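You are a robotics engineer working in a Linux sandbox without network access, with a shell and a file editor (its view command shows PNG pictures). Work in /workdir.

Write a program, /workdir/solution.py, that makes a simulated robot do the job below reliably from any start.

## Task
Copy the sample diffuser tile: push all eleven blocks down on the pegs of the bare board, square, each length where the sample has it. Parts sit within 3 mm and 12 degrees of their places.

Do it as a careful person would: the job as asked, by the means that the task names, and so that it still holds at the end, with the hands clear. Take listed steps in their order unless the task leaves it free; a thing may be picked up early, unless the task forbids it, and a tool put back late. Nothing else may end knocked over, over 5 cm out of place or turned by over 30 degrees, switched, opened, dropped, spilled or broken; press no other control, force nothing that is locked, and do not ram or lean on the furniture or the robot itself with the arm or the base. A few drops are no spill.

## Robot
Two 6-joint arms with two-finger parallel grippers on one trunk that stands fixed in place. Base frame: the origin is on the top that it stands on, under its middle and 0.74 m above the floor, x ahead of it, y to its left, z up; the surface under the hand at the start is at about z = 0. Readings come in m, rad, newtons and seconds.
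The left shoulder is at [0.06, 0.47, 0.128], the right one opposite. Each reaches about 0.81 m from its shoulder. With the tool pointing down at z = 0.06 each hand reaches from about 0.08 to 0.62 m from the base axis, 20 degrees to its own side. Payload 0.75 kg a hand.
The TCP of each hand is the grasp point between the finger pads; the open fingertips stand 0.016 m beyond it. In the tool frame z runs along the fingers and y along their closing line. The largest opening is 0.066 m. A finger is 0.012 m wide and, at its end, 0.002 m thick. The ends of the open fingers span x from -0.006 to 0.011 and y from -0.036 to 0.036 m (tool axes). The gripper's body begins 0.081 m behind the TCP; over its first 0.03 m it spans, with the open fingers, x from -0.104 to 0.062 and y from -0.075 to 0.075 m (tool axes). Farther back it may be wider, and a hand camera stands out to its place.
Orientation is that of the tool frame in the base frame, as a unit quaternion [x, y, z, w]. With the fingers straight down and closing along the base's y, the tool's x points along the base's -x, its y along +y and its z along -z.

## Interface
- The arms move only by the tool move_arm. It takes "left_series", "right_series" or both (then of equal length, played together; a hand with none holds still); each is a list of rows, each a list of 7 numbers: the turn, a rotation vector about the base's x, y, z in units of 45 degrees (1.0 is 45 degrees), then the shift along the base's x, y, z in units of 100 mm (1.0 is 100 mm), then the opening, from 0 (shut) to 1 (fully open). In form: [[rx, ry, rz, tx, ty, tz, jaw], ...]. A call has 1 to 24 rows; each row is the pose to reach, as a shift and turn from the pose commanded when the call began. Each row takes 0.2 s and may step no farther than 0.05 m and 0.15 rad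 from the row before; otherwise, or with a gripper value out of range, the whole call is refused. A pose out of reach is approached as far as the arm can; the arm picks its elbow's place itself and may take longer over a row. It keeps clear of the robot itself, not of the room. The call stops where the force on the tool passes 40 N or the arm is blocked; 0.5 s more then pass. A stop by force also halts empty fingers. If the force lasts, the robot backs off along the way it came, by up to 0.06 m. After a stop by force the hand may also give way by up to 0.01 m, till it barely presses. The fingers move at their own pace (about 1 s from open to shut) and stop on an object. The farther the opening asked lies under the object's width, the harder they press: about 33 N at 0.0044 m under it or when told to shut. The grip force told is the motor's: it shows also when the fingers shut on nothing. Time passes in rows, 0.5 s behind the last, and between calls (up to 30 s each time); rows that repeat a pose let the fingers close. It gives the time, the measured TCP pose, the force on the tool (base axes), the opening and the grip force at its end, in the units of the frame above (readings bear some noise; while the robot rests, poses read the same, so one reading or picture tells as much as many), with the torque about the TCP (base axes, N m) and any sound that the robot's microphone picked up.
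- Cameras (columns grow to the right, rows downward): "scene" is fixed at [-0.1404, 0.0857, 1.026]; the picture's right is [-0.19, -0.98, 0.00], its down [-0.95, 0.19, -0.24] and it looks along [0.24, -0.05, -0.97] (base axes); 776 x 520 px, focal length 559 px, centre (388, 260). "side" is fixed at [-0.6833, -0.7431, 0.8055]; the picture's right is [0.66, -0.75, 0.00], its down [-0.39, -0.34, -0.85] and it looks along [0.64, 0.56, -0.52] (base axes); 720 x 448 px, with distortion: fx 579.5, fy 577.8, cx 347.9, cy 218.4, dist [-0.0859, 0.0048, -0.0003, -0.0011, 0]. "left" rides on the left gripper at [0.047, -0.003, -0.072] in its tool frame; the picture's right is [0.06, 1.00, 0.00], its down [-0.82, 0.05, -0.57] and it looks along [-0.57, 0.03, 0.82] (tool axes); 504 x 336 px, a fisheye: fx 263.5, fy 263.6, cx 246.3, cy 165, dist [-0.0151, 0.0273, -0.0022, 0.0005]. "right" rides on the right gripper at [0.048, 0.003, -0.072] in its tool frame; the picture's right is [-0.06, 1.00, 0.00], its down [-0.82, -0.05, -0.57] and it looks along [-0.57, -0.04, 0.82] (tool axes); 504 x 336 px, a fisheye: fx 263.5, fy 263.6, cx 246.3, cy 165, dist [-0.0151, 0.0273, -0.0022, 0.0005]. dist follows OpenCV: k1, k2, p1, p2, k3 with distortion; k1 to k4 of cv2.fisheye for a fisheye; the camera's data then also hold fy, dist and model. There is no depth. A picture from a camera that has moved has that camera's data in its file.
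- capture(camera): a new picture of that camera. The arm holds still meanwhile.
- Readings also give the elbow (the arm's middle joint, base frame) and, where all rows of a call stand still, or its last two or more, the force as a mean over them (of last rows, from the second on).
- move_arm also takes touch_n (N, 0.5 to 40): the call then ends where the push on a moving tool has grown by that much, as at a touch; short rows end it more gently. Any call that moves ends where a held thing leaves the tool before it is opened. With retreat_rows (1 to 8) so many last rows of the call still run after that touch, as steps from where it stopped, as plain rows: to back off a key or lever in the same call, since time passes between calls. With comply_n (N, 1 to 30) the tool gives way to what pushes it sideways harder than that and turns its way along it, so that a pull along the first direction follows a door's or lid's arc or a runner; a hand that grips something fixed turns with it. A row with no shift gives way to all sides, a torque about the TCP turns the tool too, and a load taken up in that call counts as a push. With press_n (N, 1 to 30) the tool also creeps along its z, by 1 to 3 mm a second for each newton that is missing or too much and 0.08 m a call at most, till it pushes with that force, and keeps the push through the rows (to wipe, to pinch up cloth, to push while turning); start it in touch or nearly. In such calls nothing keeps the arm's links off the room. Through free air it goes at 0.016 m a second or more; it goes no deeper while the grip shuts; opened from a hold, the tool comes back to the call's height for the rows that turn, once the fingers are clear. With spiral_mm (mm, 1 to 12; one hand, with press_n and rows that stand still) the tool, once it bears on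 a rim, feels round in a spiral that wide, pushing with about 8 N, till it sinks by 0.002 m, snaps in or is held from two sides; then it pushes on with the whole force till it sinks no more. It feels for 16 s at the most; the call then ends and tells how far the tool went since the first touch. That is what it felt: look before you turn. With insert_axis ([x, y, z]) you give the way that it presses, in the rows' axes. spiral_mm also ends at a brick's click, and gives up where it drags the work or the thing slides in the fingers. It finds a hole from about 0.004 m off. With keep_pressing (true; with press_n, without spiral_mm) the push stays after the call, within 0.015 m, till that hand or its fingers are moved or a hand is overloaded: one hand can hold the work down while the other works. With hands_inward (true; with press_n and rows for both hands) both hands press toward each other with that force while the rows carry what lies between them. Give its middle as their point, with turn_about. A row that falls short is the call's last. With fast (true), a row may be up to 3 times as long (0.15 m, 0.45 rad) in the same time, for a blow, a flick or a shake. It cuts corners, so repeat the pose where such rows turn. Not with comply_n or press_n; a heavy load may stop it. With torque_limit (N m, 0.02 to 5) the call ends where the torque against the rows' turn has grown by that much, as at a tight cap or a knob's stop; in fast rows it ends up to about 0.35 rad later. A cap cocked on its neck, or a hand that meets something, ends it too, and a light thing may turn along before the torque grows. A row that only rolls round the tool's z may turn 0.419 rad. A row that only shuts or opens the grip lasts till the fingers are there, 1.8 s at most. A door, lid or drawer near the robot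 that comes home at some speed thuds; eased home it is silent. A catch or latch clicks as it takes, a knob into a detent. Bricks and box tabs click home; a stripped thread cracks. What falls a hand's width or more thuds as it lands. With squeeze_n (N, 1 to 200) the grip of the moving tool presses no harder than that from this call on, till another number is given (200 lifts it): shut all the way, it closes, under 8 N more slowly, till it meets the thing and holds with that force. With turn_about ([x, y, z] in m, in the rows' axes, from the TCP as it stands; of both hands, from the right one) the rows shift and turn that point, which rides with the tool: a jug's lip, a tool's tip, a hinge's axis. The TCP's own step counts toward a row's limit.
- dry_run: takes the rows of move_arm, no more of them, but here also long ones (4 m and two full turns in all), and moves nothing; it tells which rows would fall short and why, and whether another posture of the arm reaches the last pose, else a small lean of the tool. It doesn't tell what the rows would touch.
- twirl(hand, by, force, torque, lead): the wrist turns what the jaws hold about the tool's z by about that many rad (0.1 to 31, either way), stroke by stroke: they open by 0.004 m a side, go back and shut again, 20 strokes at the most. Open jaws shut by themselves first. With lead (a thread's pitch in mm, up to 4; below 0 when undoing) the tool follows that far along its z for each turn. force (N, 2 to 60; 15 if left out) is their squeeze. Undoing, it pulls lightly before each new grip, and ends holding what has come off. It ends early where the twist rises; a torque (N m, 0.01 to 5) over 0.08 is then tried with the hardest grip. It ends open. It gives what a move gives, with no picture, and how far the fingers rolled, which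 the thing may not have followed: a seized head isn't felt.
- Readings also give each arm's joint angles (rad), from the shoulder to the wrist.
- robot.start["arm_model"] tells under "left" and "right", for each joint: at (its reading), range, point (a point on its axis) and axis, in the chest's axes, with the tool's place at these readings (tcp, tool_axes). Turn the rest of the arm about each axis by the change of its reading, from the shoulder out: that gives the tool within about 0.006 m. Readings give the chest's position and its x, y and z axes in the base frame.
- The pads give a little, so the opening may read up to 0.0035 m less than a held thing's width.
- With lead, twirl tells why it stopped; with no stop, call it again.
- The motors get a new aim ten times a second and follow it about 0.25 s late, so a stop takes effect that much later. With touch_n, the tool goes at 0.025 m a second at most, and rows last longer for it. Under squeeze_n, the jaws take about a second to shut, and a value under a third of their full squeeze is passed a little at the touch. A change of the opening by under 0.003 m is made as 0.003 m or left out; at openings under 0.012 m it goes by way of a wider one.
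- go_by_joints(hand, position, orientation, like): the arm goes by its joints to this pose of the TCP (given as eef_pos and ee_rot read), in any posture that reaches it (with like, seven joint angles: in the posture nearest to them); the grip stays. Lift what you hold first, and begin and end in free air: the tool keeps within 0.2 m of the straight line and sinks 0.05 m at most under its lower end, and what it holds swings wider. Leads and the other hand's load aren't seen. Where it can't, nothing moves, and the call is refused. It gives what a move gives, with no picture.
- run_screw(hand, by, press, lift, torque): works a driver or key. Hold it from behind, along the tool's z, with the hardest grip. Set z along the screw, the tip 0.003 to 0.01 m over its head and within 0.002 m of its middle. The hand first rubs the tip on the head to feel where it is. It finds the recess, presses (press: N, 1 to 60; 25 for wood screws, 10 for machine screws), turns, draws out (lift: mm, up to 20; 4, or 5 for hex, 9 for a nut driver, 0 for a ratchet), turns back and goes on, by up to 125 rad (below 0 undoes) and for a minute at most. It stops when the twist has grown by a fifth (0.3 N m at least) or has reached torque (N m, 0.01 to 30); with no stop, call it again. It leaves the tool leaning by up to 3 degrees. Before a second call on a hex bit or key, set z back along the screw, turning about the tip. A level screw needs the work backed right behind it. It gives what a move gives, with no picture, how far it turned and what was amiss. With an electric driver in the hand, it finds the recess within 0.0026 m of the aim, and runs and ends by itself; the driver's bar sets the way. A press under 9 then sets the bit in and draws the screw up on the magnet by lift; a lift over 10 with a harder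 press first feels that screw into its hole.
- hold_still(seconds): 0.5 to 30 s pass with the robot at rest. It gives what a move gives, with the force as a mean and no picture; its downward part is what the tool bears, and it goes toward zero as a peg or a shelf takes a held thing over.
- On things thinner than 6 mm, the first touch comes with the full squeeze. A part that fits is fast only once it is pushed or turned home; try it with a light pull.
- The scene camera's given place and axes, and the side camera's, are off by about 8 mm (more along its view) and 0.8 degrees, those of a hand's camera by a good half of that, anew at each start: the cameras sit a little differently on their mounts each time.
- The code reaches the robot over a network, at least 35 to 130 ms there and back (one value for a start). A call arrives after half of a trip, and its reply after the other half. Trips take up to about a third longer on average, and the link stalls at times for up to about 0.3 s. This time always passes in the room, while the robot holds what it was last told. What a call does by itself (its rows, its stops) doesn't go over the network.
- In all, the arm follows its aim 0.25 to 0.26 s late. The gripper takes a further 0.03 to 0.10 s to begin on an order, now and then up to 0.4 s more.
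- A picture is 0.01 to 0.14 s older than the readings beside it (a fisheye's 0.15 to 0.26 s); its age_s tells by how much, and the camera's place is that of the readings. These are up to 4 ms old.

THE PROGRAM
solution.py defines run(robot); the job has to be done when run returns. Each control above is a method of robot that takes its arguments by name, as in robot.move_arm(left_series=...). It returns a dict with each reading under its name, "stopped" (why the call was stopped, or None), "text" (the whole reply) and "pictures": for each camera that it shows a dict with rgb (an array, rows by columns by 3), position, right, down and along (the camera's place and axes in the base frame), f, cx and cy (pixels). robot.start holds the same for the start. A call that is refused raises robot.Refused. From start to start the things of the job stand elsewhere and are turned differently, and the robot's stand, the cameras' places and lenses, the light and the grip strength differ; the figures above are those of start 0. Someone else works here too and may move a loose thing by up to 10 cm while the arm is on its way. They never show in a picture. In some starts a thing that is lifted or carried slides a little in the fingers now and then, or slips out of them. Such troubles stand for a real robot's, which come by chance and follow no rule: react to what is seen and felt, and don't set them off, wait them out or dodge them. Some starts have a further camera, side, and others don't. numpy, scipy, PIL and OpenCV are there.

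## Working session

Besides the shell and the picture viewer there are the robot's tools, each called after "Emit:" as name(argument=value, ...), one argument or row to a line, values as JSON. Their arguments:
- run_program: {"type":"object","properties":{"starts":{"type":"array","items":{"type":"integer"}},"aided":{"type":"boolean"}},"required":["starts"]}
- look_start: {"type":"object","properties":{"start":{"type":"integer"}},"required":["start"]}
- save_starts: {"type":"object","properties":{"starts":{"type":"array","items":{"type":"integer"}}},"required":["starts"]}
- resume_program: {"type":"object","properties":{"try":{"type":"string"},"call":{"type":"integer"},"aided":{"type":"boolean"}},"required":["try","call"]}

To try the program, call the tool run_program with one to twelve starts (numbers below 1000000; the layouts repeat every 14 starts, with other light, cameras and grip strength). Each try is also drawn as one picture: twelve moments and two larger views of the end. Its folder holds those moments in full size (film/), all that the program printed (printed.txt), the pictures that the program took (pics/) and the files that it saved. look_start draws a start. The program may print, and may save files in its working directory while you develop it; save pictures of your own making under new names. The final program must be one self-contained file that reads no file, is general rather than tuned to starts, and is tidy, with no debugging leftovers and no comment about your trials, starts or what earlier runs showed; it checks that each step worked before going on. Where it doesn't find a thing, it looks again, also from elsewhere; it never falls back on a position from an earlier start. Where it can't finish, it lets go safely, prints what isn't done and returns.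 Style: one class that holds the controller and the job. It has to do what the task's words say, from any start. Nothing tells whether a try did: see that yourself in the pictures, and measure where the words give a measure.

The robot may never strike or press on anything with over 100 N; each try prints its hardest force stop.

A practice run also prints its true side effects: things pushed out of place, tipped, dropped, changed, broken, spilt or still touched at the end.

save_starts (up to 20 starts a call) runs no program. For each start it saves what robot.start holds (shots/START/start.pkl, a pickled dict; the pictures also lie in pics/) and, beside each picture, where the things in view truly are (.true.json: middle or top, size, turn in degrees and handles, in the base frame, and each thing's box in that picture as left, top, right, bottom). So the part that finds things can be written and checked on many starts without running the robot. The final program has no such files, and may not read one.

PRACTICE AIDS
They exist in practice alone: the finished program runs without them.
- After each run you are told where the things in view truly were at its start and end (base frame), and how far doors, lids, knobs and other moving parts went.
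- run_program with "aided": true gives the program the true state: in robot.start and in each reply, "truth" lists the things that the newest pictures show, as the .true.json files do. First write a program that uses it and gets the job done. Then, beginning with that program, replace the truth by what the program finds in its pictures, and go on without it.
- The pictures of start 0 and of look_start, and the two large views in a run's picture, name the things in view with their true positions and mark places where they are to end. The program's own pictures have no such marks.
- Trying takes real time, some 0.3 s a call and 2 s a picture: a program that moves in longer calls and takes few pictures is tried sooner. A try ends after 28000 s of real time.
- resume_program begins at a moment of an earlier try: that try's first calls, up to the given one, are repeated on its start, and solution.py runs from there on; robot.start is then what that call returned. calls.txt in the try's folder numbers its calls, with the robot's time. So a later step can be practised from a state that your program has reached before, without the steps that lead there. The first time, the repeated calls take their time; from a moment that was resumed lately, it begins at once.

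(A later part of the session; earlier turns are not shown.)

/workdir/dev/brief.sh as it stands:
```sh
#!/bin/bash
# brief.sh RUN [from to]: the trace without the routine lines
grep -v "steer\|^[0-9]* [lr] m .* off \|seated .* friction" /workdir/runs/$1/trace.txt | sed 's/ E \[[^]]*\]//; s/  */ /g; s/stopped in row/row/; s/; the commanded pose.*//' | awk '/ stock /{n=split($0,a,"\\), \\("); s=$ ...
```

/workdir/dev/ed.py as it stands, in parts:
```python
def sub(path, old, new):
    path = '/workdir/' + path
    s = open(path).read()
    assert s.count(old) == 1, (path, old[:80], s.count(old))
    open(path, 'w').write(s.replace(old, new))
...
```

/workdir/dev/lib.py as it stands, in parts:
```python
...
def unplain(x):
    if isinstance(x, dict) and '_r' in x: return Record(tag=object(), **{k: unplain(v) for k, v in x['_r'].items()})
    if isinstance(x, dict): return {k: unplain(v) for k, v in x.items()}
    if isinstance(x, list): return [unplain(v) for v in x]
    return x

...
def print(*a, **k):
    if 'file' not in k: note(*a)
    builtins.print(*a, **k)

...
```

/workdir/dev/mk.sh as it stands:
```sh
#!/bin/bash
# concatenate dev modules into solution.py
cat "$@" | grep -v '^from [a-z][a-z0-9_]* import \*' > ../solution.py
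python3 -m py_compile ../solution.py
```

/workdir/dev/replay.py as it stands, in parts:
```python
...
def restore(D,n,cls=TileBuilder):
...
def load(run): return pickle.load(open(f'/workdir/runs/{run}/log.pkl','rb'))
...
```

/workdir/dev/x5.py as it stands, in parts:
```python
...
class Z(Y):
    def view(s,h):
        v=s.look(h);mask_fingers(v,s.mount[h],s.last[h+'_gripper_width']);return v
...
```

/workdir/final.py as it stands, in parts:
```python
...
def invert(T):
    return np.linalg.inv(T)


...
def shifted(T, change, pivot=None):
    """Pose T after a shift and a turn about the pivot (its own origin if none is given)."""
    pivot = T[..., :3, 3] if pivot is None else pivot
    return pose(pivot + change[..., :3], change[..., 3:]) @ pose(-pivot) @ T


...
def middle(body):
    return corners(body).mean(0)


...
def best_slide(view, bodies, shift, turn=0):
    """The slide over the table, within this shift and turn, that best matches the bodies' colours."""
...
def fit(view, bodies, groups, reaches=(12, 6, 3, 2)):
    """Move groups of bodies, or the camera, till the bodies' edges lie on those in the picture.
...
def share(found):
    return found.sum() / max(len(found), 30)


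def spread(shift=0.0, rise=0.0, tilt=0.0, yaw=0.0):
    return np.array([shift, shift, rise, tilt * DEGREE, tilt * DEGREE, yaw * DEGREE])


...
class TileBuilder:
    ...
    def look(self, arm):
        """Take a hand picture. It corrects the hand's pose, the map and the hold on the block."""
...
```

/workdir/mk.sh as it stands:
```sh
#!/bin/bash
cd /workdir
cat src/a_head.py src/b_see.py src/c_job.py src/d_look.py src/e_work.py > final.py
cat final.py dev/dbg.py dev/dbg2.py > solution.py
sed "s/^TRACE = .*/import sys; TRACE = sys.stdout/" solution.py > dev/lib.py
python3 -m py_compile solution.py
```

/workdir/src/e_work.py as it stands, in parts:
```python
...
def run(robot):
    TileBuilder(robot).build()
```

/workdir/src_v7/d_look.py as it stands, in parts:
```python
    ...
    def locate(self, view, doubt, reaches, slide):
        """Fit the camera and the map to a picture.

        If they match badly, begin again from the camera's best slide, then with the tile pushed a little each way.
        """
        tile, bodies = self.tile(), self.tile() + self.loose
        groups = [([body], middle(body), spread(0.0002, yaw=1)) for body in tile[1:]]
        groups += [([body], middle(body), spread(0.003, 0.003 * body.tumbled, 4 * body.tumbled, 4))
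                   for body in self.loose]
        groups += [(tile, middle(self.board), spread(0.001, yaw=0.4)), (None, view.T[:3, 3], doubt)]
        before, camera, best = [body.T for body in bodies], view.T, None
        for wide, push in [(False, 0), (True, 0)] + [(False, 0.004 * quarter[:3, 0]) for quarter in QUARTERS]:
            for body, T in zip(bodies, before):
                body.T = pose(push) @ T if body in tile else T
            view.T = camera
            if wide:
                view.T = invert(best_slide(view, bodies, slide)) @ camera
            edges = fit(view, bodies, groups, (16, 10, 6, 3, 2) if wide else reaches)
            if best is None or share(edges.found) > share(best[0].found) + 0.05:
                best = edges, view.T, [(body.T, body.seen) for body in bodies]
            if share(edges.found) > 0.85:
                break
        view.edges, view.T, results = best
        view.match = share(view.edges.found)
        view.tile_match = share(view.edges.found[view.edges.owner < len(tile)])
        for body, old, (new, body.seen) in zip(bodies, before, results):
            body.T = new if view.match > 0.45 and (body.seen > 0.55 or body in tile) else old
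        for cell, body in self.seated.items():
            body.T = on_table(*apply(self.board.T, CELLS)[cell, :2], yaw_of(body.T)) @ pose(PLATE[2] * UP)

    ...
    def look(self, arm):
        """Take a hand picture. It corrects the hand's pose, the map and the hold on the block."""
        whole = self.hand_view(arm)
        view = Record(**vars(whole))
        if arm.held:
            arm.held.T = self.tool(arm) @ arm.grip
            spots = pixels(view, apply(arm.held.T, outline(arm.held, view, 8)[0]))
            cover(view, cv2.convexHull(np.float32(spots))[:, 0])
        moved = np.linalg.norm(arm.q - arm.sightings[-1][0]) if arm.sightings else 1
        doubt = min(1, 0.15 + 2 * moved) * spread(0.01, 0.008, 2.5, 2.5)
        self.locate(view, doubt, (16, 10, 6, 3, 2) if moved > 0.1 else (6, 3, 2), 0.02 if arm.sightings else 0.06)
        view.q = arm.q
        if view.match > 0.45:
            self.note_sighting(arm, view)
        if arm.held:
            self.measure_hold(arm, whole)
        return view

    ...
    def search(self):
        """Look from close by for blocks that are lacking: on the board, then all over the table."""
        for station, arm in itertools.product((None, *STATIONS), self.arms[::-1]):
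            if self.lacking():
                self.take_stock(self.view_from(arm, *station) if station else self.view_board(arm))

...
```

Emit:
run_program(
  starts=[100,101,102,103,104,105,106,107],
  aided=true,
)

```text
start 100: the program ran to its end; ended at 1454 s after 1362 calls; force stops 1, the hardest at 40 N; side effects: none; picture: runs/046_start100/film.png
truly, at the start (base frame, m): pegged diffuser board middle [0.158, 0.051, 0.015], turned -74.0 degrees; medium diffuser block middle [0.027, 0.12, 0.028], turned -117.0 degrees; short diffuser block middle [0.078, -0.257, 0.015], turned -95.0 degrees; long diffuser block middle [0.123, -0.137, 0.04], turned -109.0 degrees; short diffuser block middle [0.113, 0.313, 0.015], turned -129.0 degrees; short diffuser block middle [0.145, -0.23, 0.015], turned -96.0 degrees; extra long diffuser block middle [0.127, 0.243, 0.053], turned -65.0 degrees; long diffuser block middle [0.239, 0.234, 0.04], turned -72.0 degrees; long diffuser block middle [-0.021, -0.17, 0.04], turned -73.0 degrees; short diffuser block middle [0.313, 0.28, 0.015], turned -72.0 degrees; extra long diffuser block middle [0.191, -0.133, 0.053], turned -81.0 degrees; medium diffuser block middle [0.163, -0.301, 0.028], turned -83.0 degrees; offcuts carton middle [0.5, 0.458, 0.06], turned -86.0 degrees; sample diffuser tile middle [0.377, 0.121, 0.062], turned -101.0 degrees; sample sign middle [0.49, -0.141, 0.107], turned -103.0 degrees
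truly, at the end (base frame, m): pegged diffuser board middle [0.16, 0.05, 0.015], turned -73.0 degrees; medium diffuser block middle [0.107, 0.094, 0.046], turned -163.0 degrees; short diffuser block middle [0.19, 0.079, 0.033], turned 17.0 degrees; long diffuser block middle [0.128, 0.021, 0.058], turned -73.0 degrees; short diffuser block middle [0.139, -0.016, 0.033], turned -163.0 degrees; short diffuser block middle [0.118, 0.057, 0.033], turned 107.0 degrees; extra long diffuser block middle [0.154, 0.068, 0.071], turned -163.0 degrees; long diffuser block middle [0.18, 0.116, 0.058], turned -73.0 degrees; long diffuser block middle [0.176, -0.005, 0.058], turned -163.0 degrees; short diffuser block middle [0.143, 0.104, 0.033], turned -73.0 degrees; extra long diffuser block middle [0.201, 0.043, 0.071], turned -164.0 degrees; medium diffuser block middle [0.212, 0.006, 0.046], turned -164.0 degrees; offcuts carton middle [0.513, 0.457, 0.06], turned -84.0 degrees; sample diffuser tile middle [0.377, 0.121, 0.062], turned -101.0 degrees
Trouble: the beige block is not as it was
Trouble: the beige block is not as it was
Trouble: dropped on purpose
Trouble: the block slipped out of the hand
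Trouble: the beige block is not as it was
Trouble: the beige block is not as it was
Trouble: the beige block is the wrong way round
Trouble: the block slipped out of the hand
Trouble: the beige block is the wrong way round
Trouble: the beige block is not as it was
Trouble: the left arm was stopped on its way
Trouble: the beige block is not as it was
Trouble: the beige block is the wrong way round
Trouble: dropped on purpose
Trouble: dropped on purpose
Trouble: dropped on purpose
Trouble: the teal block is the wrong way round
Trouble: dropped on purpose
Trouble: the block does not find its peg
Trouble: the block slipped out of the hand
Trouble: the brown block is the wrong way round

start 101: the program ran to its end; ended at 981 s after 742 calls; force stops 0; side effects: none; picture: runs/046_start101/film.png
truly, at the start (base frame, m): pegged diffuser board middle [0.159, -0.049, 0.015], turned -114.0 degrees; medium diffuser block middle [0.002, 0.092, 0.028], turned -124.0 degrees; short diffuser block middle [0.136, -0.329, 0.015], turned -110.0 degrees; long diffuser block middle [0.002, -0.117, 0.04], turned -64.0 degrees; short diffuser block middle [0.098, 0.246, 0.015], turned -97.0 degrees; short diffuser block middle [0.204, -0.375, 0.015], turned -86.0 degrees; extra long diffuser block middle [0.095, 0.153, 0.053], turned -97.0 degrees; long diffuser block middle [0.174, 0.111, 0.04], turned -97.0 degrees; long diffuser block middle [0.03, -0.213, 0.04], turned -83.0 degrees; short diffuser block middle [0.219, 0.215, 0.015], turned -96.0 degrees; extra long diffuser block middle [0.233, -0.266, 0.053], turned -91.0 degrees; medium diffuser block middle [0.2, -0.209, 0.028], turned -76.0 degrees; sample diffuser tile middle [0.4, 0.008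, 0.062], turned -126.0 degrees; sample sign middle [0.393, -0.321, 0.107], turned -109.0 degrees; offcuts carton middle [0.5, 0.408, 0.06], turned -86.0 degrees
truly, at the end (base frame, m): pegged diffuser board middle [0.16, -0.052, 0.015], turned -115.0 degrees; medium diffuser block middle [0.151, 0.016, 0.046], turned 155.0 degrees; short diffuser block middle [0.101, -0.087, 0.033], turned 155.0 degrees; long diffuser block middle [0.136, -0.104, 0.058], turned 154.0 degrees; short diffuser block middle [0.134, -0.018, 0.033], turned -115.0 degrees; short diffuser block middle [0.202, -0.051, 0.033], turned 155.0 degrees; extra long diffuser block middle [0.169, -0.035, 0.071], turned -116.0 degrees; long diffuser block middle [0.118, -0.053, 0.058], turned -25.0 degrees; long diffuser block middle [0.219, -0.017, 0.058], turned -116.0 degrees; short diffuser block middle [0.185, 0.0, 0.033], turned -116.0 degrees; extra long diffuser block middle [0.186, -0.086, 0.071], turned -116.0 degrees; medium diffuser block middle [0.17, -0.12, 0.046], turned -25.0 degrees; sample sign middle [0.393, -0.321, 0.107], turned -109.0 degrees; offcuts carton middle [0.5, 0.408, 0.06], turned -86.0 degrees
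Trouble: dropped on purpose
Trouble: the beige block is not as it was
Trouble: the beige block is the wrong way round
Trouble: dropped on purpose
Trouble: the orange block is the wrong way round
Trouble: dropped on purpose
Trouble: the teal block is the wrong way round
Trouble: dropped on purpose
Trouble: dropped on purpose
Trouble: the brown block is the wrong way round

start 102: the program ran to its end; ended at 725 s after 585 calls; force stops 0; side effects: none; picture: runs/046_start102/film.png
truly, at the start (base frame, m): pegged diffuser board middle [0.165, -0.069, 0.015], turned -96.0 degrees; medium diffuser block middle [0.099, 0.099, 0.028], turned -103.0 degrees; short diffuser block middle [-0.003, -0.314, 0.015], turned -80.0 degrees; long diffuser block middle [0.188, -0.25, 0.04], turned -100.0 degrees; short diffuser block middle [0.0, 0.172, 0.015], turned -124.0 degrees; short diffuser block middle [0.24, -0.316, 0.015], turned -65.0 degrees; extra long diffuser block middle [0.106, 0.202, 0.053], turned -62.0 degrees; long diffuser block middle [0.228, 0.131, 0.04], turned -77.0 degrees; long diffuser block middle [0.017, -0.223, 0.04], turned -70.0 degrees; short diffuser block middle [0.202, 0.214, 0.015], turned -102.0 degrees; extra long diffuser block middle [0.291, -0.199, 0.053], turned -109.0 degrees; medium diffuser block middle [0.121, -0.292, 0.028], turned -58.0 degrees; sample sign middle [0.49, -0.238, 0.107], turned -61.0 degrees; sample diffuser tile middle [0.362, 0.056, 0.062], turned -81.0 degrees; offcuts carton middle [0.5, 0.408, 0.06], turned -86.0 degrees
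truly, at the end (base frame, m): pegged diffuser board middle [0.165, -0.07, 0.015], turned -97.0 degrees; medium diffuser block middle [0.195, -0.132, 0.046], turned -7.0 degrees; short diffuser block middle [0.171, -0.014, 0.033], turned -97.0 degrees; long diffuser block middle [0.125, -0.085, 0.058], turned -97.0 degrees; short diffuser block middle [0.204, -0.056, 0.033], turned 173.0 degrees; short diffuser block middle [0.12, -0.123, 0.033], turned -97.0 degrees; extra long diffuser block middle [0.166, -0.051, 0.071], turned -6.0 degrees; long diffuser block middle [0.209, -0.019, 0.058], turned -97.0 degrees; long diffuser block middle [0.158, -0.127, 0.058], turned -7.0 degrees; short diffuser block middle [0.129, -0.047, 0.033], turned -7.0 degrees; extra long diffuser block middle [0.2, -0.094, 0.071], turned -97.0 degrees; medium diffuser block middle [0.133, -0.009, 0.046], turned -6.0 degrees; offcuts carton middle [0.5, 0.408, 0.06], turned -86.0 degrees; sample sign middle [0.49, -0.238, 0.107], turned -61.0 degrees
Trouble: dropped on purpose
Trouble: the beige block is the wrong way round
Trouble: dropped on purpose
Trouble: dropped on purpose
Trouble: dropped on purpose
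Trouble: dropped on purpose
Trouble: the brown block is the wrong way round

start 103: the program ran to its end; ended at 806 s after 652 calls; force stops 0; side effects: none; picture: runs/046_start103/film.png
truly, at the start (base frame, m): pegged diffuser board middle [0.153, -0.06, 0.015], turned -97.0 degrees; medium diffuser block middle [-0.034, 0.119, 0.028], turned -67.0 degrees; short diffuser block middle [0.127, -0.304, 0.015], turned -67.0 degrees; long diffuser block middle [0.117, -0.229, 0.04], turned -103.0 degrees; short diffuser block middle [0.162, 0.234, 0.015], turned -83.0 degrees; short diffuser block middle [0.227, -0.275, 0.015], turned -109.0 degrees; extra long diffuser block middle [0.141, 0.131, 0.053], turned -100.0 degrees; long diffuser block middle [0.252, 0.178, 0.04], turned -43.0 degrees; long diffuser block middle [0.0, -0.146, 0.04], turned -118.0 degrees; short diffuser block middle [0.114, 0.317, 0.015], turned -120.0 degrees; extra long diffuser block middle [0.273, -0.193, 0.053], turned -127.0 degrees; medium diffuser block middle [0.187, -0.214, 0.028], turned -100.0 degrees; sample diffuser tile middle [0.428, 0.094, 0.062], turned -56.0 degrees; sample sign middle [0.456, -0.253, 0.107], turned -79.0 degrees; offcuts carton middle [0.5, 0.408, 0.06], turned -86.0 degrees
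truly, at the end (base frame, m): pegged diffuser board middle [0.153, -0.062, 0.015], turned -97.0 degrees; medium diffuser block middle [0.122, 0.0, 0.046], turned 173.0 degrees; short diffuser block middle [0.108, -0.114, 0.033], turned -98.0 degrees; long diffuser block middle [0.198, -0.009, 0.058], turned -98.0 degrees; short diffuser block middle [0.16, -0.005, 0.033], turned -6.0 degrees; short diffuser block middle [0.117, -0.038, 0.033], turned 83.0 degrees; extra long diffuser block middle [0.188, -0.085, 0.071], turned 173.0 degrees; long diffuser block middle [0.113, -0.076, 0.058], turned -7.0 degrees; long diffuser block middle [0.146, -0.118, 0.058], turned -98.0 degrees; short diffuser block middle [0.193, -0.047, 0.033], turned -98.0 degrees; extra long diffuser block middle [0.156, -0.043, 0.071], turned 173.0 degrees; medium diffuser block middle [0.184, -0.123, 0.046], turned -7.0 degrees; offcuts carton middle [0.5, 0.408, 0.06], turned -86.0 degrees; sample sign middle [0.456, -0.253, 0.107], turned -79.0 degrees
Trouble: the block slipped out of the hand
Trouble: the block slipped out of the hand
Trouble: the right arm was stopped on its way
Trouble: the block slipped out of the hand
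Trouble: the beige block is not as it was
Trouble: the beige block is not as it was
Trouble: the beige block is the wrong way round
Trouble: the block slipped out of the hand
Trouble: dropped on purpose
Trouble: dropped on purpose
Trouble: the teal block is the wrong way round
Trouble: dropped on purpose
Trouble: the block slipped out of the hand
Trouble: the block does not find its peg

start 104: the program ran to its end; ended at 855 s after 616 calls; force stops 0; side effects: none; picture: runs/046_start104/film.png
truly, at the start (base frame, m): pegged diffuser board middle [0.156, -0.073, 0.015], turned -75.0 degrees; medium diffuser block middle [0.004, 0.15, 0.028], turned -88.0 degrees; short diffuser block middle [0.047, -0.264, 0.015], turned -69.0 degrees; long diffuser block middle [0.137, -0.25, 0.04], turned -99.0 degrees; short diffuser block middle [0.095, 0.308, 0.015], turned -84.0 degrees; short diffuser block middle [0.187, -0.325, 0.015], turned -125.0 degrees; extra long diffuser block middle [0.032, 0.095, 0.053], turned -82.0 degrees; long diffuser block middle [0.123, 0.204, 0.04], turned -48.0 degrees; long diffuser block middle [-0.019, -0.224, 0.04], turned -72.0 degrees; short diffuser block middle [0.183, 0.273, 0.015], turned -46.0 degrees; extra long diffuser block middle [0.312, -0.171, 0.053], turned -92.0 degrees; medium diffuser block middle [0.222, -0.239, 0.028], turned -65.0 degrees; sample diffuser tile middle [0.407, 0.076, 0.062], turned -54.0 degrees; sample sign middle [0.402, -0.324, 0.107], turned -88.0 degrees; offcuts carton middle [0.5, 0.408, 0.06], turned -86.0 degrees
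truly, at the end (base frame, m): pegged diffuser board middle [0.158, -0.078, 0.015], turned -75.0 degrees; medium diffuser block middle [0.209, -0.123, 0.046], turned -75.0 degrees; short diffuser block middle [0.116, -0.07, 0.033], turned 15.0 degrees; long diffuser block middle [0.173, -0.133, 0.058], turned 105.0 degrees; short diffuser block middle [0.143, -0.023, 0.033], turned -75.0 degrees; short diffuser block middle [0.136, -0.142, 0.033], turned -74.0 degrees; extra long diffuser block middle [0.152, -0.06, 0.071], turned -75.0 degrees; long diffuser block middle [0.179, -0.013, 0.058], turned -75.0 degrees; long diffuser block middle [0.126, -0.106, 0.058], turned -74.0 degrees; short diffuser block middle [0.189, -0.05, 0.033], turned -74.0 degrees; extra long diffuser block middle [0.199, -0.086, 0.071], turned 105.0 degrees; medium diffuser block middle [0.105, -0.033, 0.046], turned 105.0 degrees; sample sign middle [0.402, -0.324, 0.107], turned -88.0 degrees; offcuts carton middle [0.5, 0.408, 0.06], turned -86.0 degrees
Trouble: dropped on purpose
Trouble: the beige block is the wrong way round
Trouble: dropped on purpose
Trouble: the beige block is not as it was
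Trouble: the block slipped out of the hand
Trouble: the block slipped out of the hand
Trouble: the beige block is not as it was
Trouble: dropped on purpose
Trouble: dropped on purpose
Trouble: the teal block is the wrong way round
Trouble: the block slipped out of the hand

start 105: the program ran to its end; ended at 765 s after 582 calls; force stops 0; side effects: none; picture: runs/046_start105/film.png
truly, at the start (base frame, m): pegged diffuser board middle [0.175, -0.04, 0.015], turned -102.0 degrees; medium diffuser block middle [0.009, 0.102, 0.028], turned -98.0 degrees; short diffuser block middle [-0.026, -0.327, 0.015], turned -134.0 degrees; long diffuser block middle [0.172, -0.209, 0.04], turned -89.0 degrees; short diffuser block middle [0.124, 0.311, 0.015], turned -70.0 degrees; short diffuser block middle [0.31, -0.287, 0.015], turned -74.0 degrees; extra long diffuser block middle [0.15, 0.118, 0.053], turned -127.0 degrees; long diffuser block middle [0.108, 0.188, 0.04], turned -107.0 degrees; long diffuser block middle [0.034, -0.196, 0.04], turned -93.0 degrees; short diffuser block middle [0.305, 0.222, 0.015], turned -74.0 degrees; extra long diffuser block middle [0.241, -0.26, 0.053], turned -59.0 degrees; medium diffuser block middle [0.12, -0.266, 0.028], turned -83.0 degrees; sample diffuser tile middle [0.417, 0.072, 0.062], turned -58.0 degrees; sample sign middle [0.453, -0.326, 0.107], turned -99.0 degrees; offcuts carton middle [0.5, 0.408, 0.06], turned -86.0 degrees
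truly, at the end (base frame, m): pegged diffuser board middle [0.175, -0.042, 0.015], turned -101.0 degrees; medium diffuser block middle [0.148, 0.021, 0.046], turned 169.0 degrees; short diffuser block middle [0.128, -0.091, 0.033], turned 79.0 degrees; long diffuser block middle [0.164, -0.098, 0.058], turned -101.0 degrees; short diffuser block middle [0.142, -0.017, 0.033], turned 79.0 degrees; short diffuser block middle [0.186, 0.014, 0.033], turned 169.0 degrees; extra long diffuser block middle [0.179, -0.024, 0.071], turned 169.0 degrees; long diffuser block middle [0.223, 0.006, 0.058], turned 169.0 degrees; long diffuser block middle [0.134, -0.054, 0.058], turned -101.0 degrees; short diffuser block middle [0.216, -0.031, 0.033], turned -101.0 degrees; extra long diffuser block middle [0.209, -0.068, 0.071], turned -11.0 degrees; medium diffuser block middle [0.202, -0.105, 0.046], turned -100.0 degrees; sample sign middle [0.453, -0.326, 0.107], turned -99.0 degrees; offcuts carton middle [0.5, 0.408, 0.06], turned -86.0 degrees
Trouble: dropped on purpose
Trouble: the beige block is the wrong way round
Trouble: dropped on purpose
Trouble: dropped on purpose
Trouble: the teal block is the wrong way round
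Trouble: dropped on purpose
Trouble: the teal block is the wrong way round
Trouble: dropped on purpose
Trouble: the brown block is the wrong way round

start 106: the program ran to its end; ended at 820 s after 652 calls; force stops 0; side effects: none; picture: runs/046_start106/film.png
truly, at the start (base frame, m): pegged diffuser board middle [0.151, -0.057, 0.015], turned -81.0 degrees; medium diffuser block middle [0.014, 0.109, 0.028], turned -65.0 degrees; short diffuser block middle [0.007, -0.322, 0.015], turned -73.0 degrees; long diffuser block middle [0.029, -0.127, 0.04], turned -66.0 degrees; short diffuser block middle [0.134, 0.224, 0.015], turned -93.0 degrees; short diffuser block middle [0.185, -0.329, 0.015], turned -90.0 degrees; extra long diffuser block middle [0.117, 0.091, 0.053], turned -121.0 degrees; long diffuser block middle [0.272, 0.059, 0.04], turned -79.0 degrees; long diffuser block middle [0.095, -0.232, 0.04], turned -57.0 degrees; short diffuser block middle [0.197, 0.258, 0.015], turned -86.0 degrees; extra long diffuser block middle [0.189, -0.262, 0.053], turned -116.0 degrees; medium diffuser block middle [0.192, -0.197, 0.028], turned -83.0 degrees; sample diffuser tile middle [0.425, 0.0, 0.062], turned -68.0 degrees; sample sign middle [0.346, -0.262, 0.107], turned -92.0 degrees; offcuts carton middle [0.5, 0.408, 0.06], turned -86.0 degrees
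truly, at the end (base frame, m): pegged diffuser board middle [0.149, -0.066, 0.015], turned -83.0 degrees; medium diffuser block middle [0.104, -0.014, 0.046], turned -172.0 degrees; short diffuser block middle [0.109, -0.053, 0.033], turned -173.0 degrees; long diffuser block middle [0.114, -0.09, 0.058], turned -172.0 degrees; short diffuser block middle [0.142, -0.01, 0.033], turned 7.0 degrees; short diffuser block middle [0.119, -0.128, 0.033], turned -173.0 degrees; extra long diffuser block middle [0.147, -0.048, 0.071], turned -83.0 degrees; long diffuser block middle [0.179, -0.005, 0.058], turned -172.0 degrees; long diffuser block middle [0.156, -0.123, 0.058], turned -173.0 degrees; short diffuser block middle [0.185, -0.043, 0.033], turned -82.0 degrees; extra long diffuser block middle [0.189, -0.08, 0.071], turned 8.0 degrees; medium diffuser block middle [0.194, -0.118, 0.046], turned -83.0 degrees; sample sign middle [0.35, -0.262, 0.107], turned -93.0 degrees; offcuts carton middle [0.5, 0.408, 0.06], turned -86.0 degrees
Trouble: dropped on purpose
Trouble: the beige block is not as it was
Trouble: dropped on purpose
Trouble: the beige block is the wrong way round
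Trouble: the beige block is not as it was
Trouble: dropped on purpose
Trouble: dropped on purpose
Trouble: the brown block is the wrong way round
Trouble: dropped on purpose

start 107: the program ran to its end; ended at 695 s after 1213 calls; force stops 0; side effects: none; picture: runs/046_start107/film.png
truly, at the start (base frame, m): pegged diffuser board middle [0.174, -0.034, 0.015], turned -77.0 degrees; medium diffuser block middle [0.139, 0.161, 0.028], turned -95.0 degrees; short diffuser block middle [-0.012, -0.27, 0.015], turned -130.0 degrees; long diffuser block middle [0.186, -0.203, 0.04], turned -106.0 degrees; short diffuser block middle [0.093, 0.225, 0.015], turned -119.0 degrees; short diffuser block middle [0.204, -0.266, 0.015], turned -105.0 degrees; extra long diffuser block middle [0.007, 0.092, 0.053], turned -127.0 degrees; long diffuser block middle [0.251, 0.159, 0.04], turned -72.0 degrees; long diffuser block middle [-0.012, -0.16, 0.04], turned -46.0 degrees; short diffuser block middle [0.314, 0.247, 0.015], turned -96.0 degrees; extra long diffuser block middle [0.242, -0.2, 0.053], turned -90.0 degrees; medium diffuser block middle [0.103, -0.275, 0.028], turned -86.0 degrees; sample diffuser tile middle [0.386, 0.011, 0.062], turned -65.0 degrees; sample sign middle [0.484, -0.237, 0.107], turned -90.0 degrees; offcuts carton middle [0.5, 0.408, 0.06], turned -86.0 degrees
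truly, at the end (base frame, m): pegged diffuser board middle [0.174, -0.038, 0.015], turned -78.0 degrees; medium diffuser block middle [0.223, -0.086, 0.046], turned -78.0 degrees; short diffuser block middle [0.206, -0.012, 0.033], turned -167.0 degrees; long diffuser block middle [0.186, -0.203, 0.04], turned -106.0 degrees; short diffuser block middle [0.161, 0.018, 0.033], turned -168.0 degrees; short diffuser block middle [0.149, -0.102, 0.033], turned -78.0 degrees; extra long diffuser block middle [0.007, 0.092, 0.053], turned -127.0 degrees; long diffuser block middle [0.251, 0.159, 0.04], turned -72.0 degrees; long diffuser block middle [-0.012, -0.16, 0.04], turned -46.0 degrees; short diffuser block middle [0.133, -0.027, 0.033], turned 103.0 degrees; extra long diffuser block middle [0.242, -0.2, 0.053], turned -90.0 degrees; medium diffuser block middle [-0.047, -0.369, 0.018], turned -160.0 degrees; offcuts carton middle [0.5, 0.408, 0.06], turned -86.0 degrees; sample sign middle [0.484, -0.237, 0.107], turned -90.0 degrees
Trouble: dropped on purpose
Trouble: the beige block is not as it was
Trouble: dropped on purpose
Trouble: no orange block can be brought to its place
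Trouble: no orange block can be brought to its place
Trouble: no orange block can be brought to its place
Trouble: no orange block can be brought to its place
Trouble: no orange block can be brought to its place
Trouble: no orange block can be brought to its place
Trouble: no orange block can be brought to its place
Trouble: no orange block can be brought to its place
Not done: 1 orange still to be seated.
Not done: 3 teal still to be seated.
Not done: 2 brown still to be seated.
```

```bash
cd /workdir; dev/brief.sh 046_start100 | grep -v "pick err\|held\|dry_run" | cut -c1-170 | head -90; echo; dev/brief.sh 046_start107 | grep -v "pick err\|held" | cut -c1-220 | sed -n '28,50p'
```

```text
5 stock 11: 'be', 118, 324, 15)]
7 l m 0.96/554 b0.97 F [-1. 2. -2.] 0.2s
10 r m 0.58/601 b0.29 F [-1. -5. -2.] 1.0s
12 r m 0.00/0 b0.00 F [1. 1. 1.] 0.4s
15 l m 0.00/0 b0.00 F [ 2. -1. 1.] 0.5s
pattern te be br or be br - te or be te be scenery 17 carton [array([523.08, 458.9 ])] mounts [array([-5.21, 1.81, 1.65]), array([ 1.86, -3.7 , -6.67])]
== move left beige [332.21 282.42] cell 4 cost 2.1 pitch 0 tip 0 1.2s
20 stock 11: 'be-*', 357, 345, 8)]
Trouble: the beige block is not as it was
23 stock 11: 'be-*', 357, 345, 8)]
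== move left beige [361.66 330.57] cell None cost 6.3 pitch 35 tip 0 1.3s
 target [300. 330. 0.] axis [ 0. -0. 1.]
26 l m 0.61/132 b0.00 F [ 1. -1. 1.] 0.6s
26 stock 11: 'be', 353, 345, 15)]
Trouble: the beige block is not as it was
29 stock 11: 'be', 353, 345, 15)]
== move left beige [352.9 345.31] cell 4 cost 2.5 pitch 0 tip 0 1.2s
38 gripped 0.0351 32.6
drop at 15
41 move_arm ['heard: thud']
Trouble: dropped on purpose
43 stock 11: 'be', 418, 373, 15)]
== move right beige [ 89.16 -262.11] cell 1 cost 4.7 pitch 0 tip 0 1.1s
51 gripped 0.0351 32.7
74 r m 0.95/483 b0.95 F [-0. -1. -2.] 0.2s
== move right beige [ 156.83 -232.58] cell 11 cost 3.9 pitch 0 tip 0 0.8s
83 gripped 0.0353 32.8
Trouble: the block slipped out of the hand
88 stock 10: 'be', 150, -252, 15)]
== move right beige [ 149.99 -252.24] cell 11 cost 6.6 pitch 24 tip 0 0.7s
91 stock 10: 'be-', 147, -253, 18)]
Trouble: the beige block is not as it was
94 stock 10: 'be-', 147, -253, 18)]
== move left beige [417.58 372.71] cell None cost 18.1 pitch 27 tip 12 41.9s
 target [300. 330. 0.] axis [ 0. -0. 1.]
216 stock 10: 'be-', 147, -253, 18 'be-*', 417, 372, 12)]
Trouble: the beige block is not as it was
220 stock 10: 'be-', 147, -253, 18 'be-*', 417, 372, 12)]
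== move left beige [406.61 361.13] cell None cost 14.8 pitch 119 tip 12 6.5s
 target [300. 375. 18.] axis [-0. -1. 0.]
230 l m 1.00/85 b0.00 F [-0. 0. 0.] 0.1s
Trouble: the beige block is the wrong way round
233 stock 10: 'be-', 147, -253, 18 'be-*', 417, 372, 12)]
== move left beige [406.56 361.32] cell None cost 15.0 pitch 119 tip 12 6.0s
 target [300. 375. 18.] axis [-0. -1. 0.]
259 gripped 0.0355 33.1
Trouble: the block slipped out of the hand
264 stock 10: 'be-', 147, -253, 18 'be', 417, 399, 15)]
== move right beige [ 138.15 -265.71] cell None cost 8.0 pitch 90 tip 12 44.8s
 target [ 285. -330. 18.] axis [1. 0. 0.]
386 r m 0.99/358 b0.00 F [-0. -2. 0.] 0.1s
== move right beige [ 138.53 -266.51] cell None cost 8.0 pitch 90 tip 12 45.0s
 target [ 285. -330. 18.] axis [1. 0. 0.]
514 gripped 0.0357 31.8
522 r m 0.98/115 b0.00 F [-1. -0. -1.] 0.1s
== move right beige [ 284.97 -330.1 ] cell None cost 0.6 pitch 55 tip 0 6.8s
 target [ 300. -330. 0.] axis [-0. 0. 1.]
549 gripped 0.0353 32.5
558 r m 0.92/442 b0.73 F [-1. 0. -1.] 0.1s
== move right beige [ 300.49 -328.97] cell 9 cost 3.4 pitch 0 tip 0 0.7s
Trouble: the beige block is the wrong way round
564 stock 10: 'be', 300, -328, 15)]
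== move right beige [ 300.32 -328.33] cell None cost 1.1 pitch 45 tip 0 7.2s
 target [ 300. -345. 18.] axis [0. 1. 0.]
591 gripped 0.0353 32.4
599 r m 0.97/119 b0.00 F [ 0. -0. -2.] 0.1s
== move right beige [ 299.85 -315.98] cell None cost 1.1 pitch 55 tip 0 7.0s
 target [ 300. -300. 0.] axis [-0. 0. 1.]
626 gripped 0.0355 32.5
635 r m 0.88/504 b0.81 F [-0. -0. -2.] 0.2s
== move right beige [ 300.36 -299.09] cell 9 cost 3.4 pitch 0 tip 0 0.9s
645 gripped 0.0351 33.3
657 r m 0.98/698 b0.98 F [ 0. -0. -1.] 0.2s
== move left beige [131.22 313.73] cell 11 cost 12.8 pitch 0 tip 0 3.4s
675 gripped 0.0351 33.0
689 l m 0.96/607 b0.94 F [-1. -1. -2.] 0.2s
== move left beige [416.51 399.34] cell None cost 19.7 pitch 48 tip 0 2.2s
 target [300. 360. 0.] axis [0. 0. 1.]
694 stock 8: 'be*', 412, 401, 17)]
Trouble: the beige block is not as it was
697 stock 8: 'be*', 412, 401, 17)]
== move left beige [415.58 397.8 ] cell None cost 12.3 pitch 24 tip 0 2.4s
 target [300. 330. 0.] axis [ 0. -0. 1.]
701 STOPPED row 16 (left hand): the force on the tool passed its limit at 40 N (the readings are from after the stop)
Trouble: the left arm was stopped on its way
705 stock 8: 'be*', 412, 401, 17)]
== move left beige [415.58 397.8 ] cell None cost 12.2 pitch 24 tip 0 2.5s
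 target [300. 360. 0.] axis [-0. 0. 1.]
721 stock 8: 'be-*', 410, 405, 22)]
Trouble: the beige block is not as it was

== move left beige [343.11 259.46] cell None cost 4.1 pitch 75 tip 0 4.2s
 target [259.39 310.61 18. ] axis [ 0.71 -0.71 0. ]
126 gripped 0.0354 20.7
134 l m 0.91/150 b0.00 F [ 0. -1. -1.] 0.1s
== move left beige [258.9 311.33] cell None cost 7.0 pitch 45 tip 0 1.1s
 target [210. 270. 0.] axis [0. 0. 1.]
142 gripped 0.0354 20.9
151 l m 0.94/496 b0.57 F [ 0. 1. -2.] 0.1s
== move left beige [208.33 267.57] cell 9 cost 4.8 pitch 12 tip 0 0.5s
161 gripped 0.0354 21.0
185 l m 0.95/616 b0.95 F [ 1. 0. -2.] 0.1s
== move right orange [ 110.03 -269.86] cell 3 cost 1.3 pitch 0 tip 0 1.1s
195 gripped 0.035 20.6
drop at 10
198 move_arm ['heard: thud']
Trouble: dropped on purpose
200 stock 7: 'or-', -39, -364, 18)]
== move left orange [140.49 169.58] cell 3 cost 1.1 pitch 12 tip 0 0.7s
212 gripped 0.035 21.0
244 l m 0.99/540 b0.99 F [ 1. 1. -2.] 0.2s
246 dry_run ["right hand would fall short: row 6, 7, 8, 9, 10, 11, 12, 13, 14, 15, 16, 17, 18, 19, 20, 21 (row 6: the arm would meet the robot's body; short by 0.05"]
247 dry_run ["right hand would fall short: row 8, 9, 10, 11, 12, 13 (row 8: the arm would meet the robot's body; short by 0.06 m and 0.052 rad; another posture of t"]
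248 dry_run ["right hand would fall short: row 7, 8, 9, 10, 11, 12, 13, 14 (row 7: the arm would meet the robot's body; short by 0.038 m and 0.035 rad; another post"]
```

View /workdir/runs/046_start100/film.png

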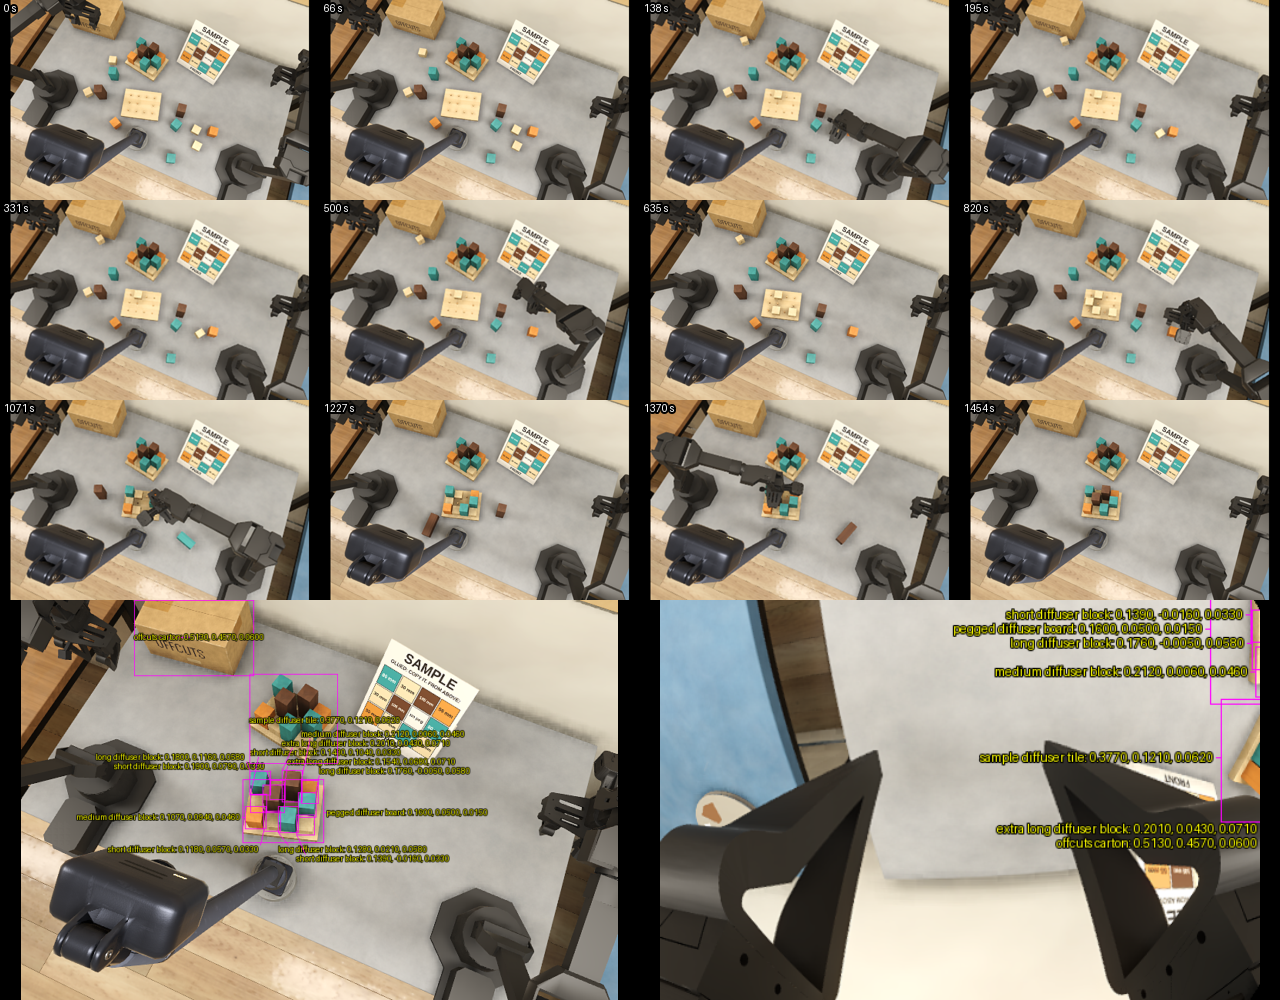

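```bash
cd /workdir; grep -n "^7 l\|^10 r\|^4[4-9] r\|^5[0-9] r" runs/046_start100/trace.txt | cut -c1-150 | head; for r in runs/03[2-9]_* runs/04[016]_*; do [ -f $r/trace.txt ] && grep -m2 -h "^[0-9]* [lr] m" $r/trace.txt | awk -v r=$r '{split($4,a,"/"); b=substr($5,2); if(a[1]<0.88||b<0.85) print r,$0}' | cut -c1-120; done; python3 -c "
from PIL import Image
a=Image.open('runs/046_start100/f010.jpg');b=Image.open('runs/046_start100/f007.jpg')
W=Image.new('RGB',(1008,1344));W.paste(a,(0,0));W.paste(b,(0,672));W.save('tmp/v.png')"
```

```text
2:7 l m 0.96/554 b0.97 E [-2.9 -0.3  1.7 -0.5 -2.4  1.7]  F [-1.  2. -2.] 0.2s
3:10 r m 0.58/601 b0.29 E [-20.8  14.3   4.8   3.1   2.   -2.6]  F [-1. -5. -2.] 1.0s
29:46 r m 0.96/428 b0.97 E [-8.6  7.5  2.4  4.1  2.1 -4.9] pick err [ 1.95  0.05 72.36  0.18  0.27 -0.23] seen 1.00 hole -0.00 F [1. 1. 0.] 0.1s
30:48 r m 0.97/420 b0.00 E [-7.9  7.5  1.7  3.9  2.  -5.4] pick err [-0.49  0.15 31.14 -0.35  0.01  0.1 ] seen 1.00 hole -0.01 F [-1.  0.  1.] 0.2s
31:50 r m 0.97/430 b0.00 E [-7.3  7.6  1.4  3.8  2.  -5.6] pick err [ 0.03 -1.62 -0.28  0.34  0.37 -0.16] seen 1.00 hole -0.03 F [-0. -1.  1.] 0.2s
33:54 r m 0.98/225 b0.98 E [ 6.9  3.3  1.2  3.4  1.9 -3.8] off [14.33 -8.93] z 36.3 tilt 0.6 yaw -1.4 | held 0.99 foot [-0.46 -0.17 28.27] F [-0. -3. 
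35:56 r m 0.98/236 b0.97 E [ 6.   4.3  1.9  3.4  1.8 -4. ] off [-2.14 -2.47] z 11.7 tilt 0.4 yaw 0.2 | held 0.91 foot [-0.52 -0.06 28.26] F [0. 1. 4.]
37:58 r m 0.97/235 b0.95 E [ 5.8  3.8  1.5  3.3  1.8 -4. ] off [-1.77 -2.84] z 12.3 tilt 0.5 yaw 0.2 | held 0.90 foot [-0.53 -0.05 28.23] F [-2. -6. -
runs/033_start21 10 r m 0.76/630 b0.97 E [-9.8 16.9  5.1  0.7  1.3 -4.7]  F [-1. -2. -2.] 0.5s
runs/034_start21 10 r m 0.76/629 b0.96 E [-9.7 17.   5.1  0.7  1.3 -4.7]  F [-1. -2. -2.] 0.4s
runs/036_start21 10 r m 0.76/634 b0.97 E [-9.8 16.9  6.   0.7  1.3 -4.7]  F [-1. -4. -2.] 0.4s
runs/046_start100 10 r m 0.58/601 b0.29 E [-20.8  14.3   4.8   3.1   2.   -2.6]  F [-1. -5. -2.] 1.0s
```

View /workdir/tmp/v.png

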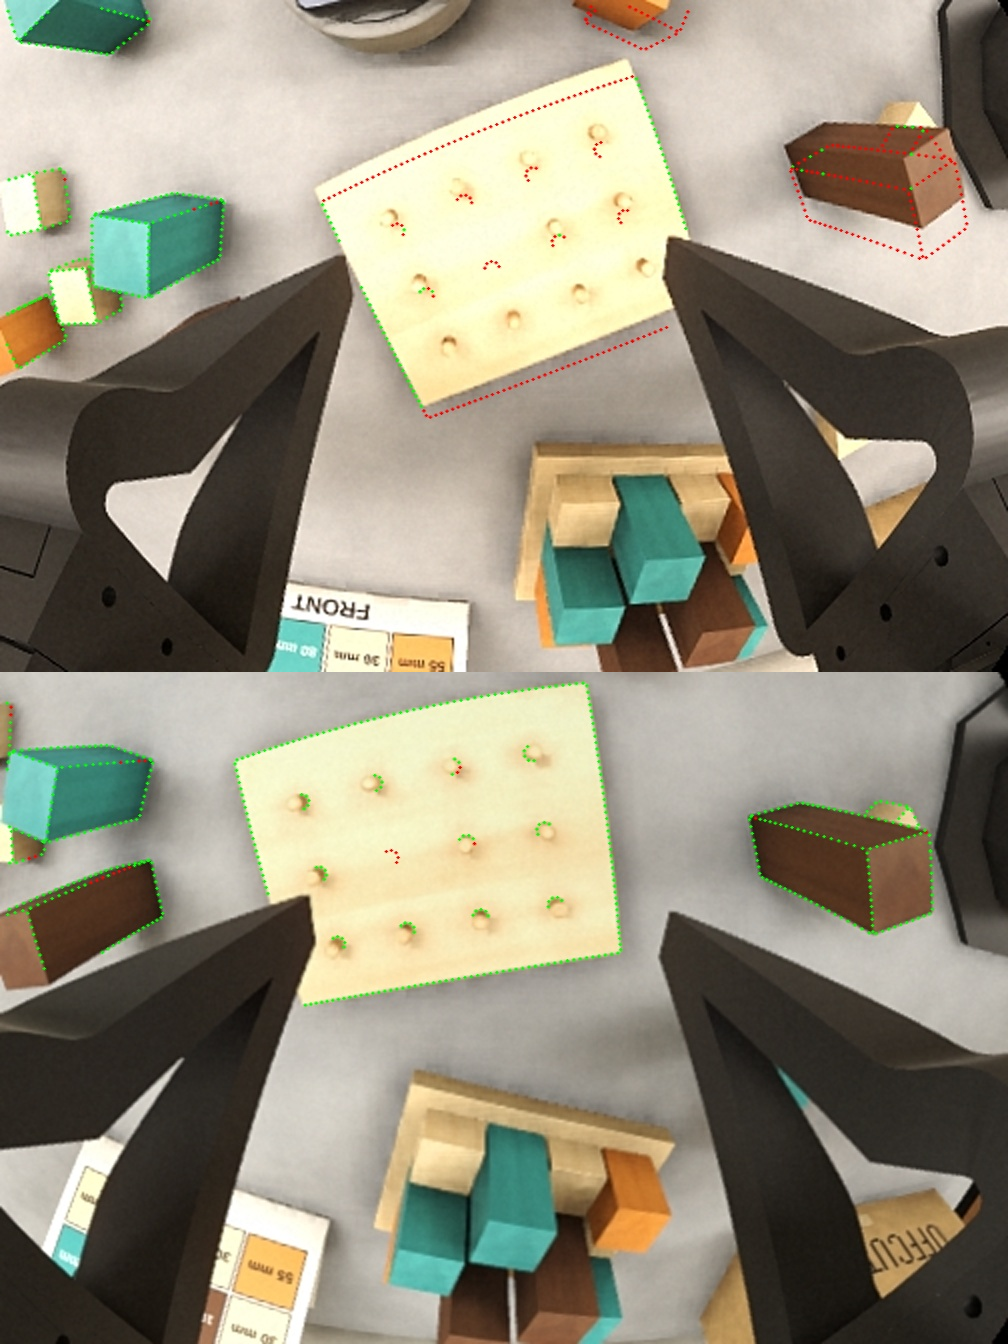

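```bash
cd /workdir; cat > tmp/t93.py <<'E'
import sys; sys.path.insert(0,'/workdir/dev')
from replay import *
from multiprocessing import Pool
class V(TileBuilder):
    mode=0; pert=np.zeros(6)
    def locate(self, view, doubt, reaches, slide):
        view.T=shifted(view.T,self.pert,view.T[:3,3]+0.07*view.T[:3,2])
        tile, bodies = self.tile(), self.tile() + self.loose
        groups = [([body], middle(body), spread(0.003, 0.003 * body.tumbled, 4 * body.tumbled, 4)) for body in self.loose]
        groups += [(tile, middle(self.board), spread(0.001, yaw=0.4)), (None, view.T[:3, 3], doubt)]
        before, camera = [b.T for b in bodies], view.T
        out={}
        def go(T,r=(16,10,6,3,2),n=1):
            view.T=T
            for _ in range(n):
                for b,X in zip(bodies,before): b.T=X
                e=fit(view,bodies,groups,r)
            for b,X in zip(bodies,before): b.T=X
            R=view.T; view.T=camera
            return share(e.found),R
        out['plain']=go(camera)
        out['wide']=go(invert(best_slide(view,bodies,slide))@camera)
        out['turn']=go(invert(best_slide(view,bodies,slide,10))@camera)
        out['again']=go(max(out['plain'],out['wide'],key=lambda p:p[0])[1])
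        out['again2']=go(max(out['plain'],out['turn'],key=lambda p:p[0])[1])
        self.out={k:v[0] for k,v in out.items()}
        raise StopIteration
def one(run):
    D=load(run); rng=np.random.default_rng(int(run[:3])+len(run)); R=[]
    for n in sorted(D['states'])[:2]:
        for k in range(3):
            j,arm=restore(D,n,V); j.pert=rng.normal(size=6)*spread(.01,.006,2,2.5)*(k>0)
            try: j.look(arm)
            except StopIteration: R.append((run,n,k,j.out))
    return R
if __name__=='__main__':
    cv2.setNumThreads(1)
    runs=[os.path.basename(p) for p in sorted(glob.glob('/workdir/runs/046_*')+glob.glob('/workdir/runs/038_*')+glob.glob('/workdir/runs/036_*'))]
    with Pool(2) as p: R=sum(p.map(one,runs),[])
    M=np.array([list(r[3].values()) for r in R]); best=M.max(1)
    builtins.print(len(R),list(R[0][3]))
    for name,c in (('plain',[0]),('plain+wide',[0,1]),('plain+turn',[0,2]),('p+w+again',[0,1,3]),('p+t+again',[0,2,4])):
        builtins.print(name,(M[:,c].max(1)<np.maximum(best-.05,.72)).sum())
    for r,m in zip(R,M):
        if m[:2].max()<max(m.max()-.05,.72): builtins.print(r[:3],m)
E
time python3 tmp/t93.py
```

```text
126 ['plain', 'wide', 'turn', 'again', 'again2']
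plain 57
plain+wide 12
plain+turn 0
p+w+again 3
p+t+again 0
('036_start21', 10, 0) [0.76 0.4  0.95 0.95 0.95]
('036_start21', 10, 1) [0.11 0.25 0.95 0.32 0.95]
('038_start78', 10, 1) [0.79 0.76 0.94 0.93 0.93]
('038_start80', 7, 1) [0.16 0.17 0.97 0.25 0.97]
('038_start80', 7, 2) [0.24 0.86 0.97 0.97 0.97]
('038_start80', 10, 1) [0.31 0.49 0.97 0.97 0.97]
('038_start81', 7, 2) [0.5  0.85 0.97 0.97 0.97]
('038_start83', 10, 1) [0.51 0.48 0.96 0.96 0.96]
('038_start86', 10, 1) [0.29 0.27 0.96 0.27 0.96]
('046_start100', 10, 0) [0.2  0.58 0.97 0.97 0.97]
('046_start100', 10, 1) [0.86 0.33 0.97 0.97 0.97]
('046_start104', 7, 1) [0.68 0.76 0.94 0.94 0.95]
real	3m26.987s
user	5m29.851s
sys	0m8.560s
```

```bash
cd /workdir; python3 - <<'E'
import sys; sys.path.insert(0,'dev')
from ed import *
sub('src/d_look.py', "best_slide(view, bodies, slide)) @ camera", "best_slide(view, bodies, *slide)) @ camera")
sub('src/d_look.py', """        self.locate(view, doubt, (16, 10, 6, 3, 2) if moved > 0.1 else (6, 3, 2), 0.02 if arm.sightings else 0.06)
""", """        slide = (0.02, 0) if arm.sightings else (0.06, 10)
        self.locate(view, doubt, (16, 10, 6, 3, 2) if moved > 0.1 else (6, 3, 2), slide)
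""")
E
./mk.sh; cat > tmp/t94.py <<'E'
import sys,re; sys.path.insert(0,'/workdir/dev')
from replay import *
D=load('046_start107'); end=unplain(D['end']); arm=end['arms'][1]; out=[]
aim=None
for n in range(245,370):
    name,kw,rep=D['log'][n]
    if name=='dry_run':
        m=re.search(r'fall short: row ([\d, ]+) \(row \d+: (.*?); short by ([\d.]+) m and ([\d.]+)',rep['text'])
        rows=np.array(kw['right_series']); k=rows[:,5].argmin()
        out.append((len(m[1].split(',')),float(m[3]),n,m[1],m[2][:30],int(k)+1))
for o in sorted(out)[:14]: builtins.print(o)
builtins.print(len(out))
E
python3 tmp/t94.py
```

```text
(3, 0.053, 337, '13, 14, 15', "the arm would meet the robot's", 23)
(3, 0.073, 335, '11, 12, 13', "the arm would meet the robot's", 23)
(3, 0.073, 347, '11, 12, 13', "the arm would meet the robot's", 23)
(3, 0.073, 354, '11, 12, 13', "the arm would meet the robot's", 23)
(3, 0.075, 364, '11, 12, 13', "the arm would meet the robot's", 23)
(4, 0.005, 304, '14, 15, 16, 17', "the arm would meet the robot's", 15)
(4, 0.006, 331, '12, 13, 14, 15', "the arm would meet the robot's", 13)
(4, 0.007, 308, '12, 13, 14, 15', "the arm would meet the robot's", 13)
(4, 0.007, 318, '12, 13, 14, 15', "the arm would meet the robot's", 13)
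(4, 0.007, 349, '12, 13, 14, 15', "the arm would meet the robot's", 13)
(4, 0.044, 342, '12, 13, 14, 15', "the arm would meet the robot's", 21)
(4, 0.052, 294, '13, 14, 15, 16', "the arm would meet the robot's", 14)
(4, 0.052, 334, '13, 14, 15, 16', "the arm would meet the robot's", 14)
(4, 0.053, 286, '13, 14, 15, 16', "the arm would meet the robot's", 23)
123
```

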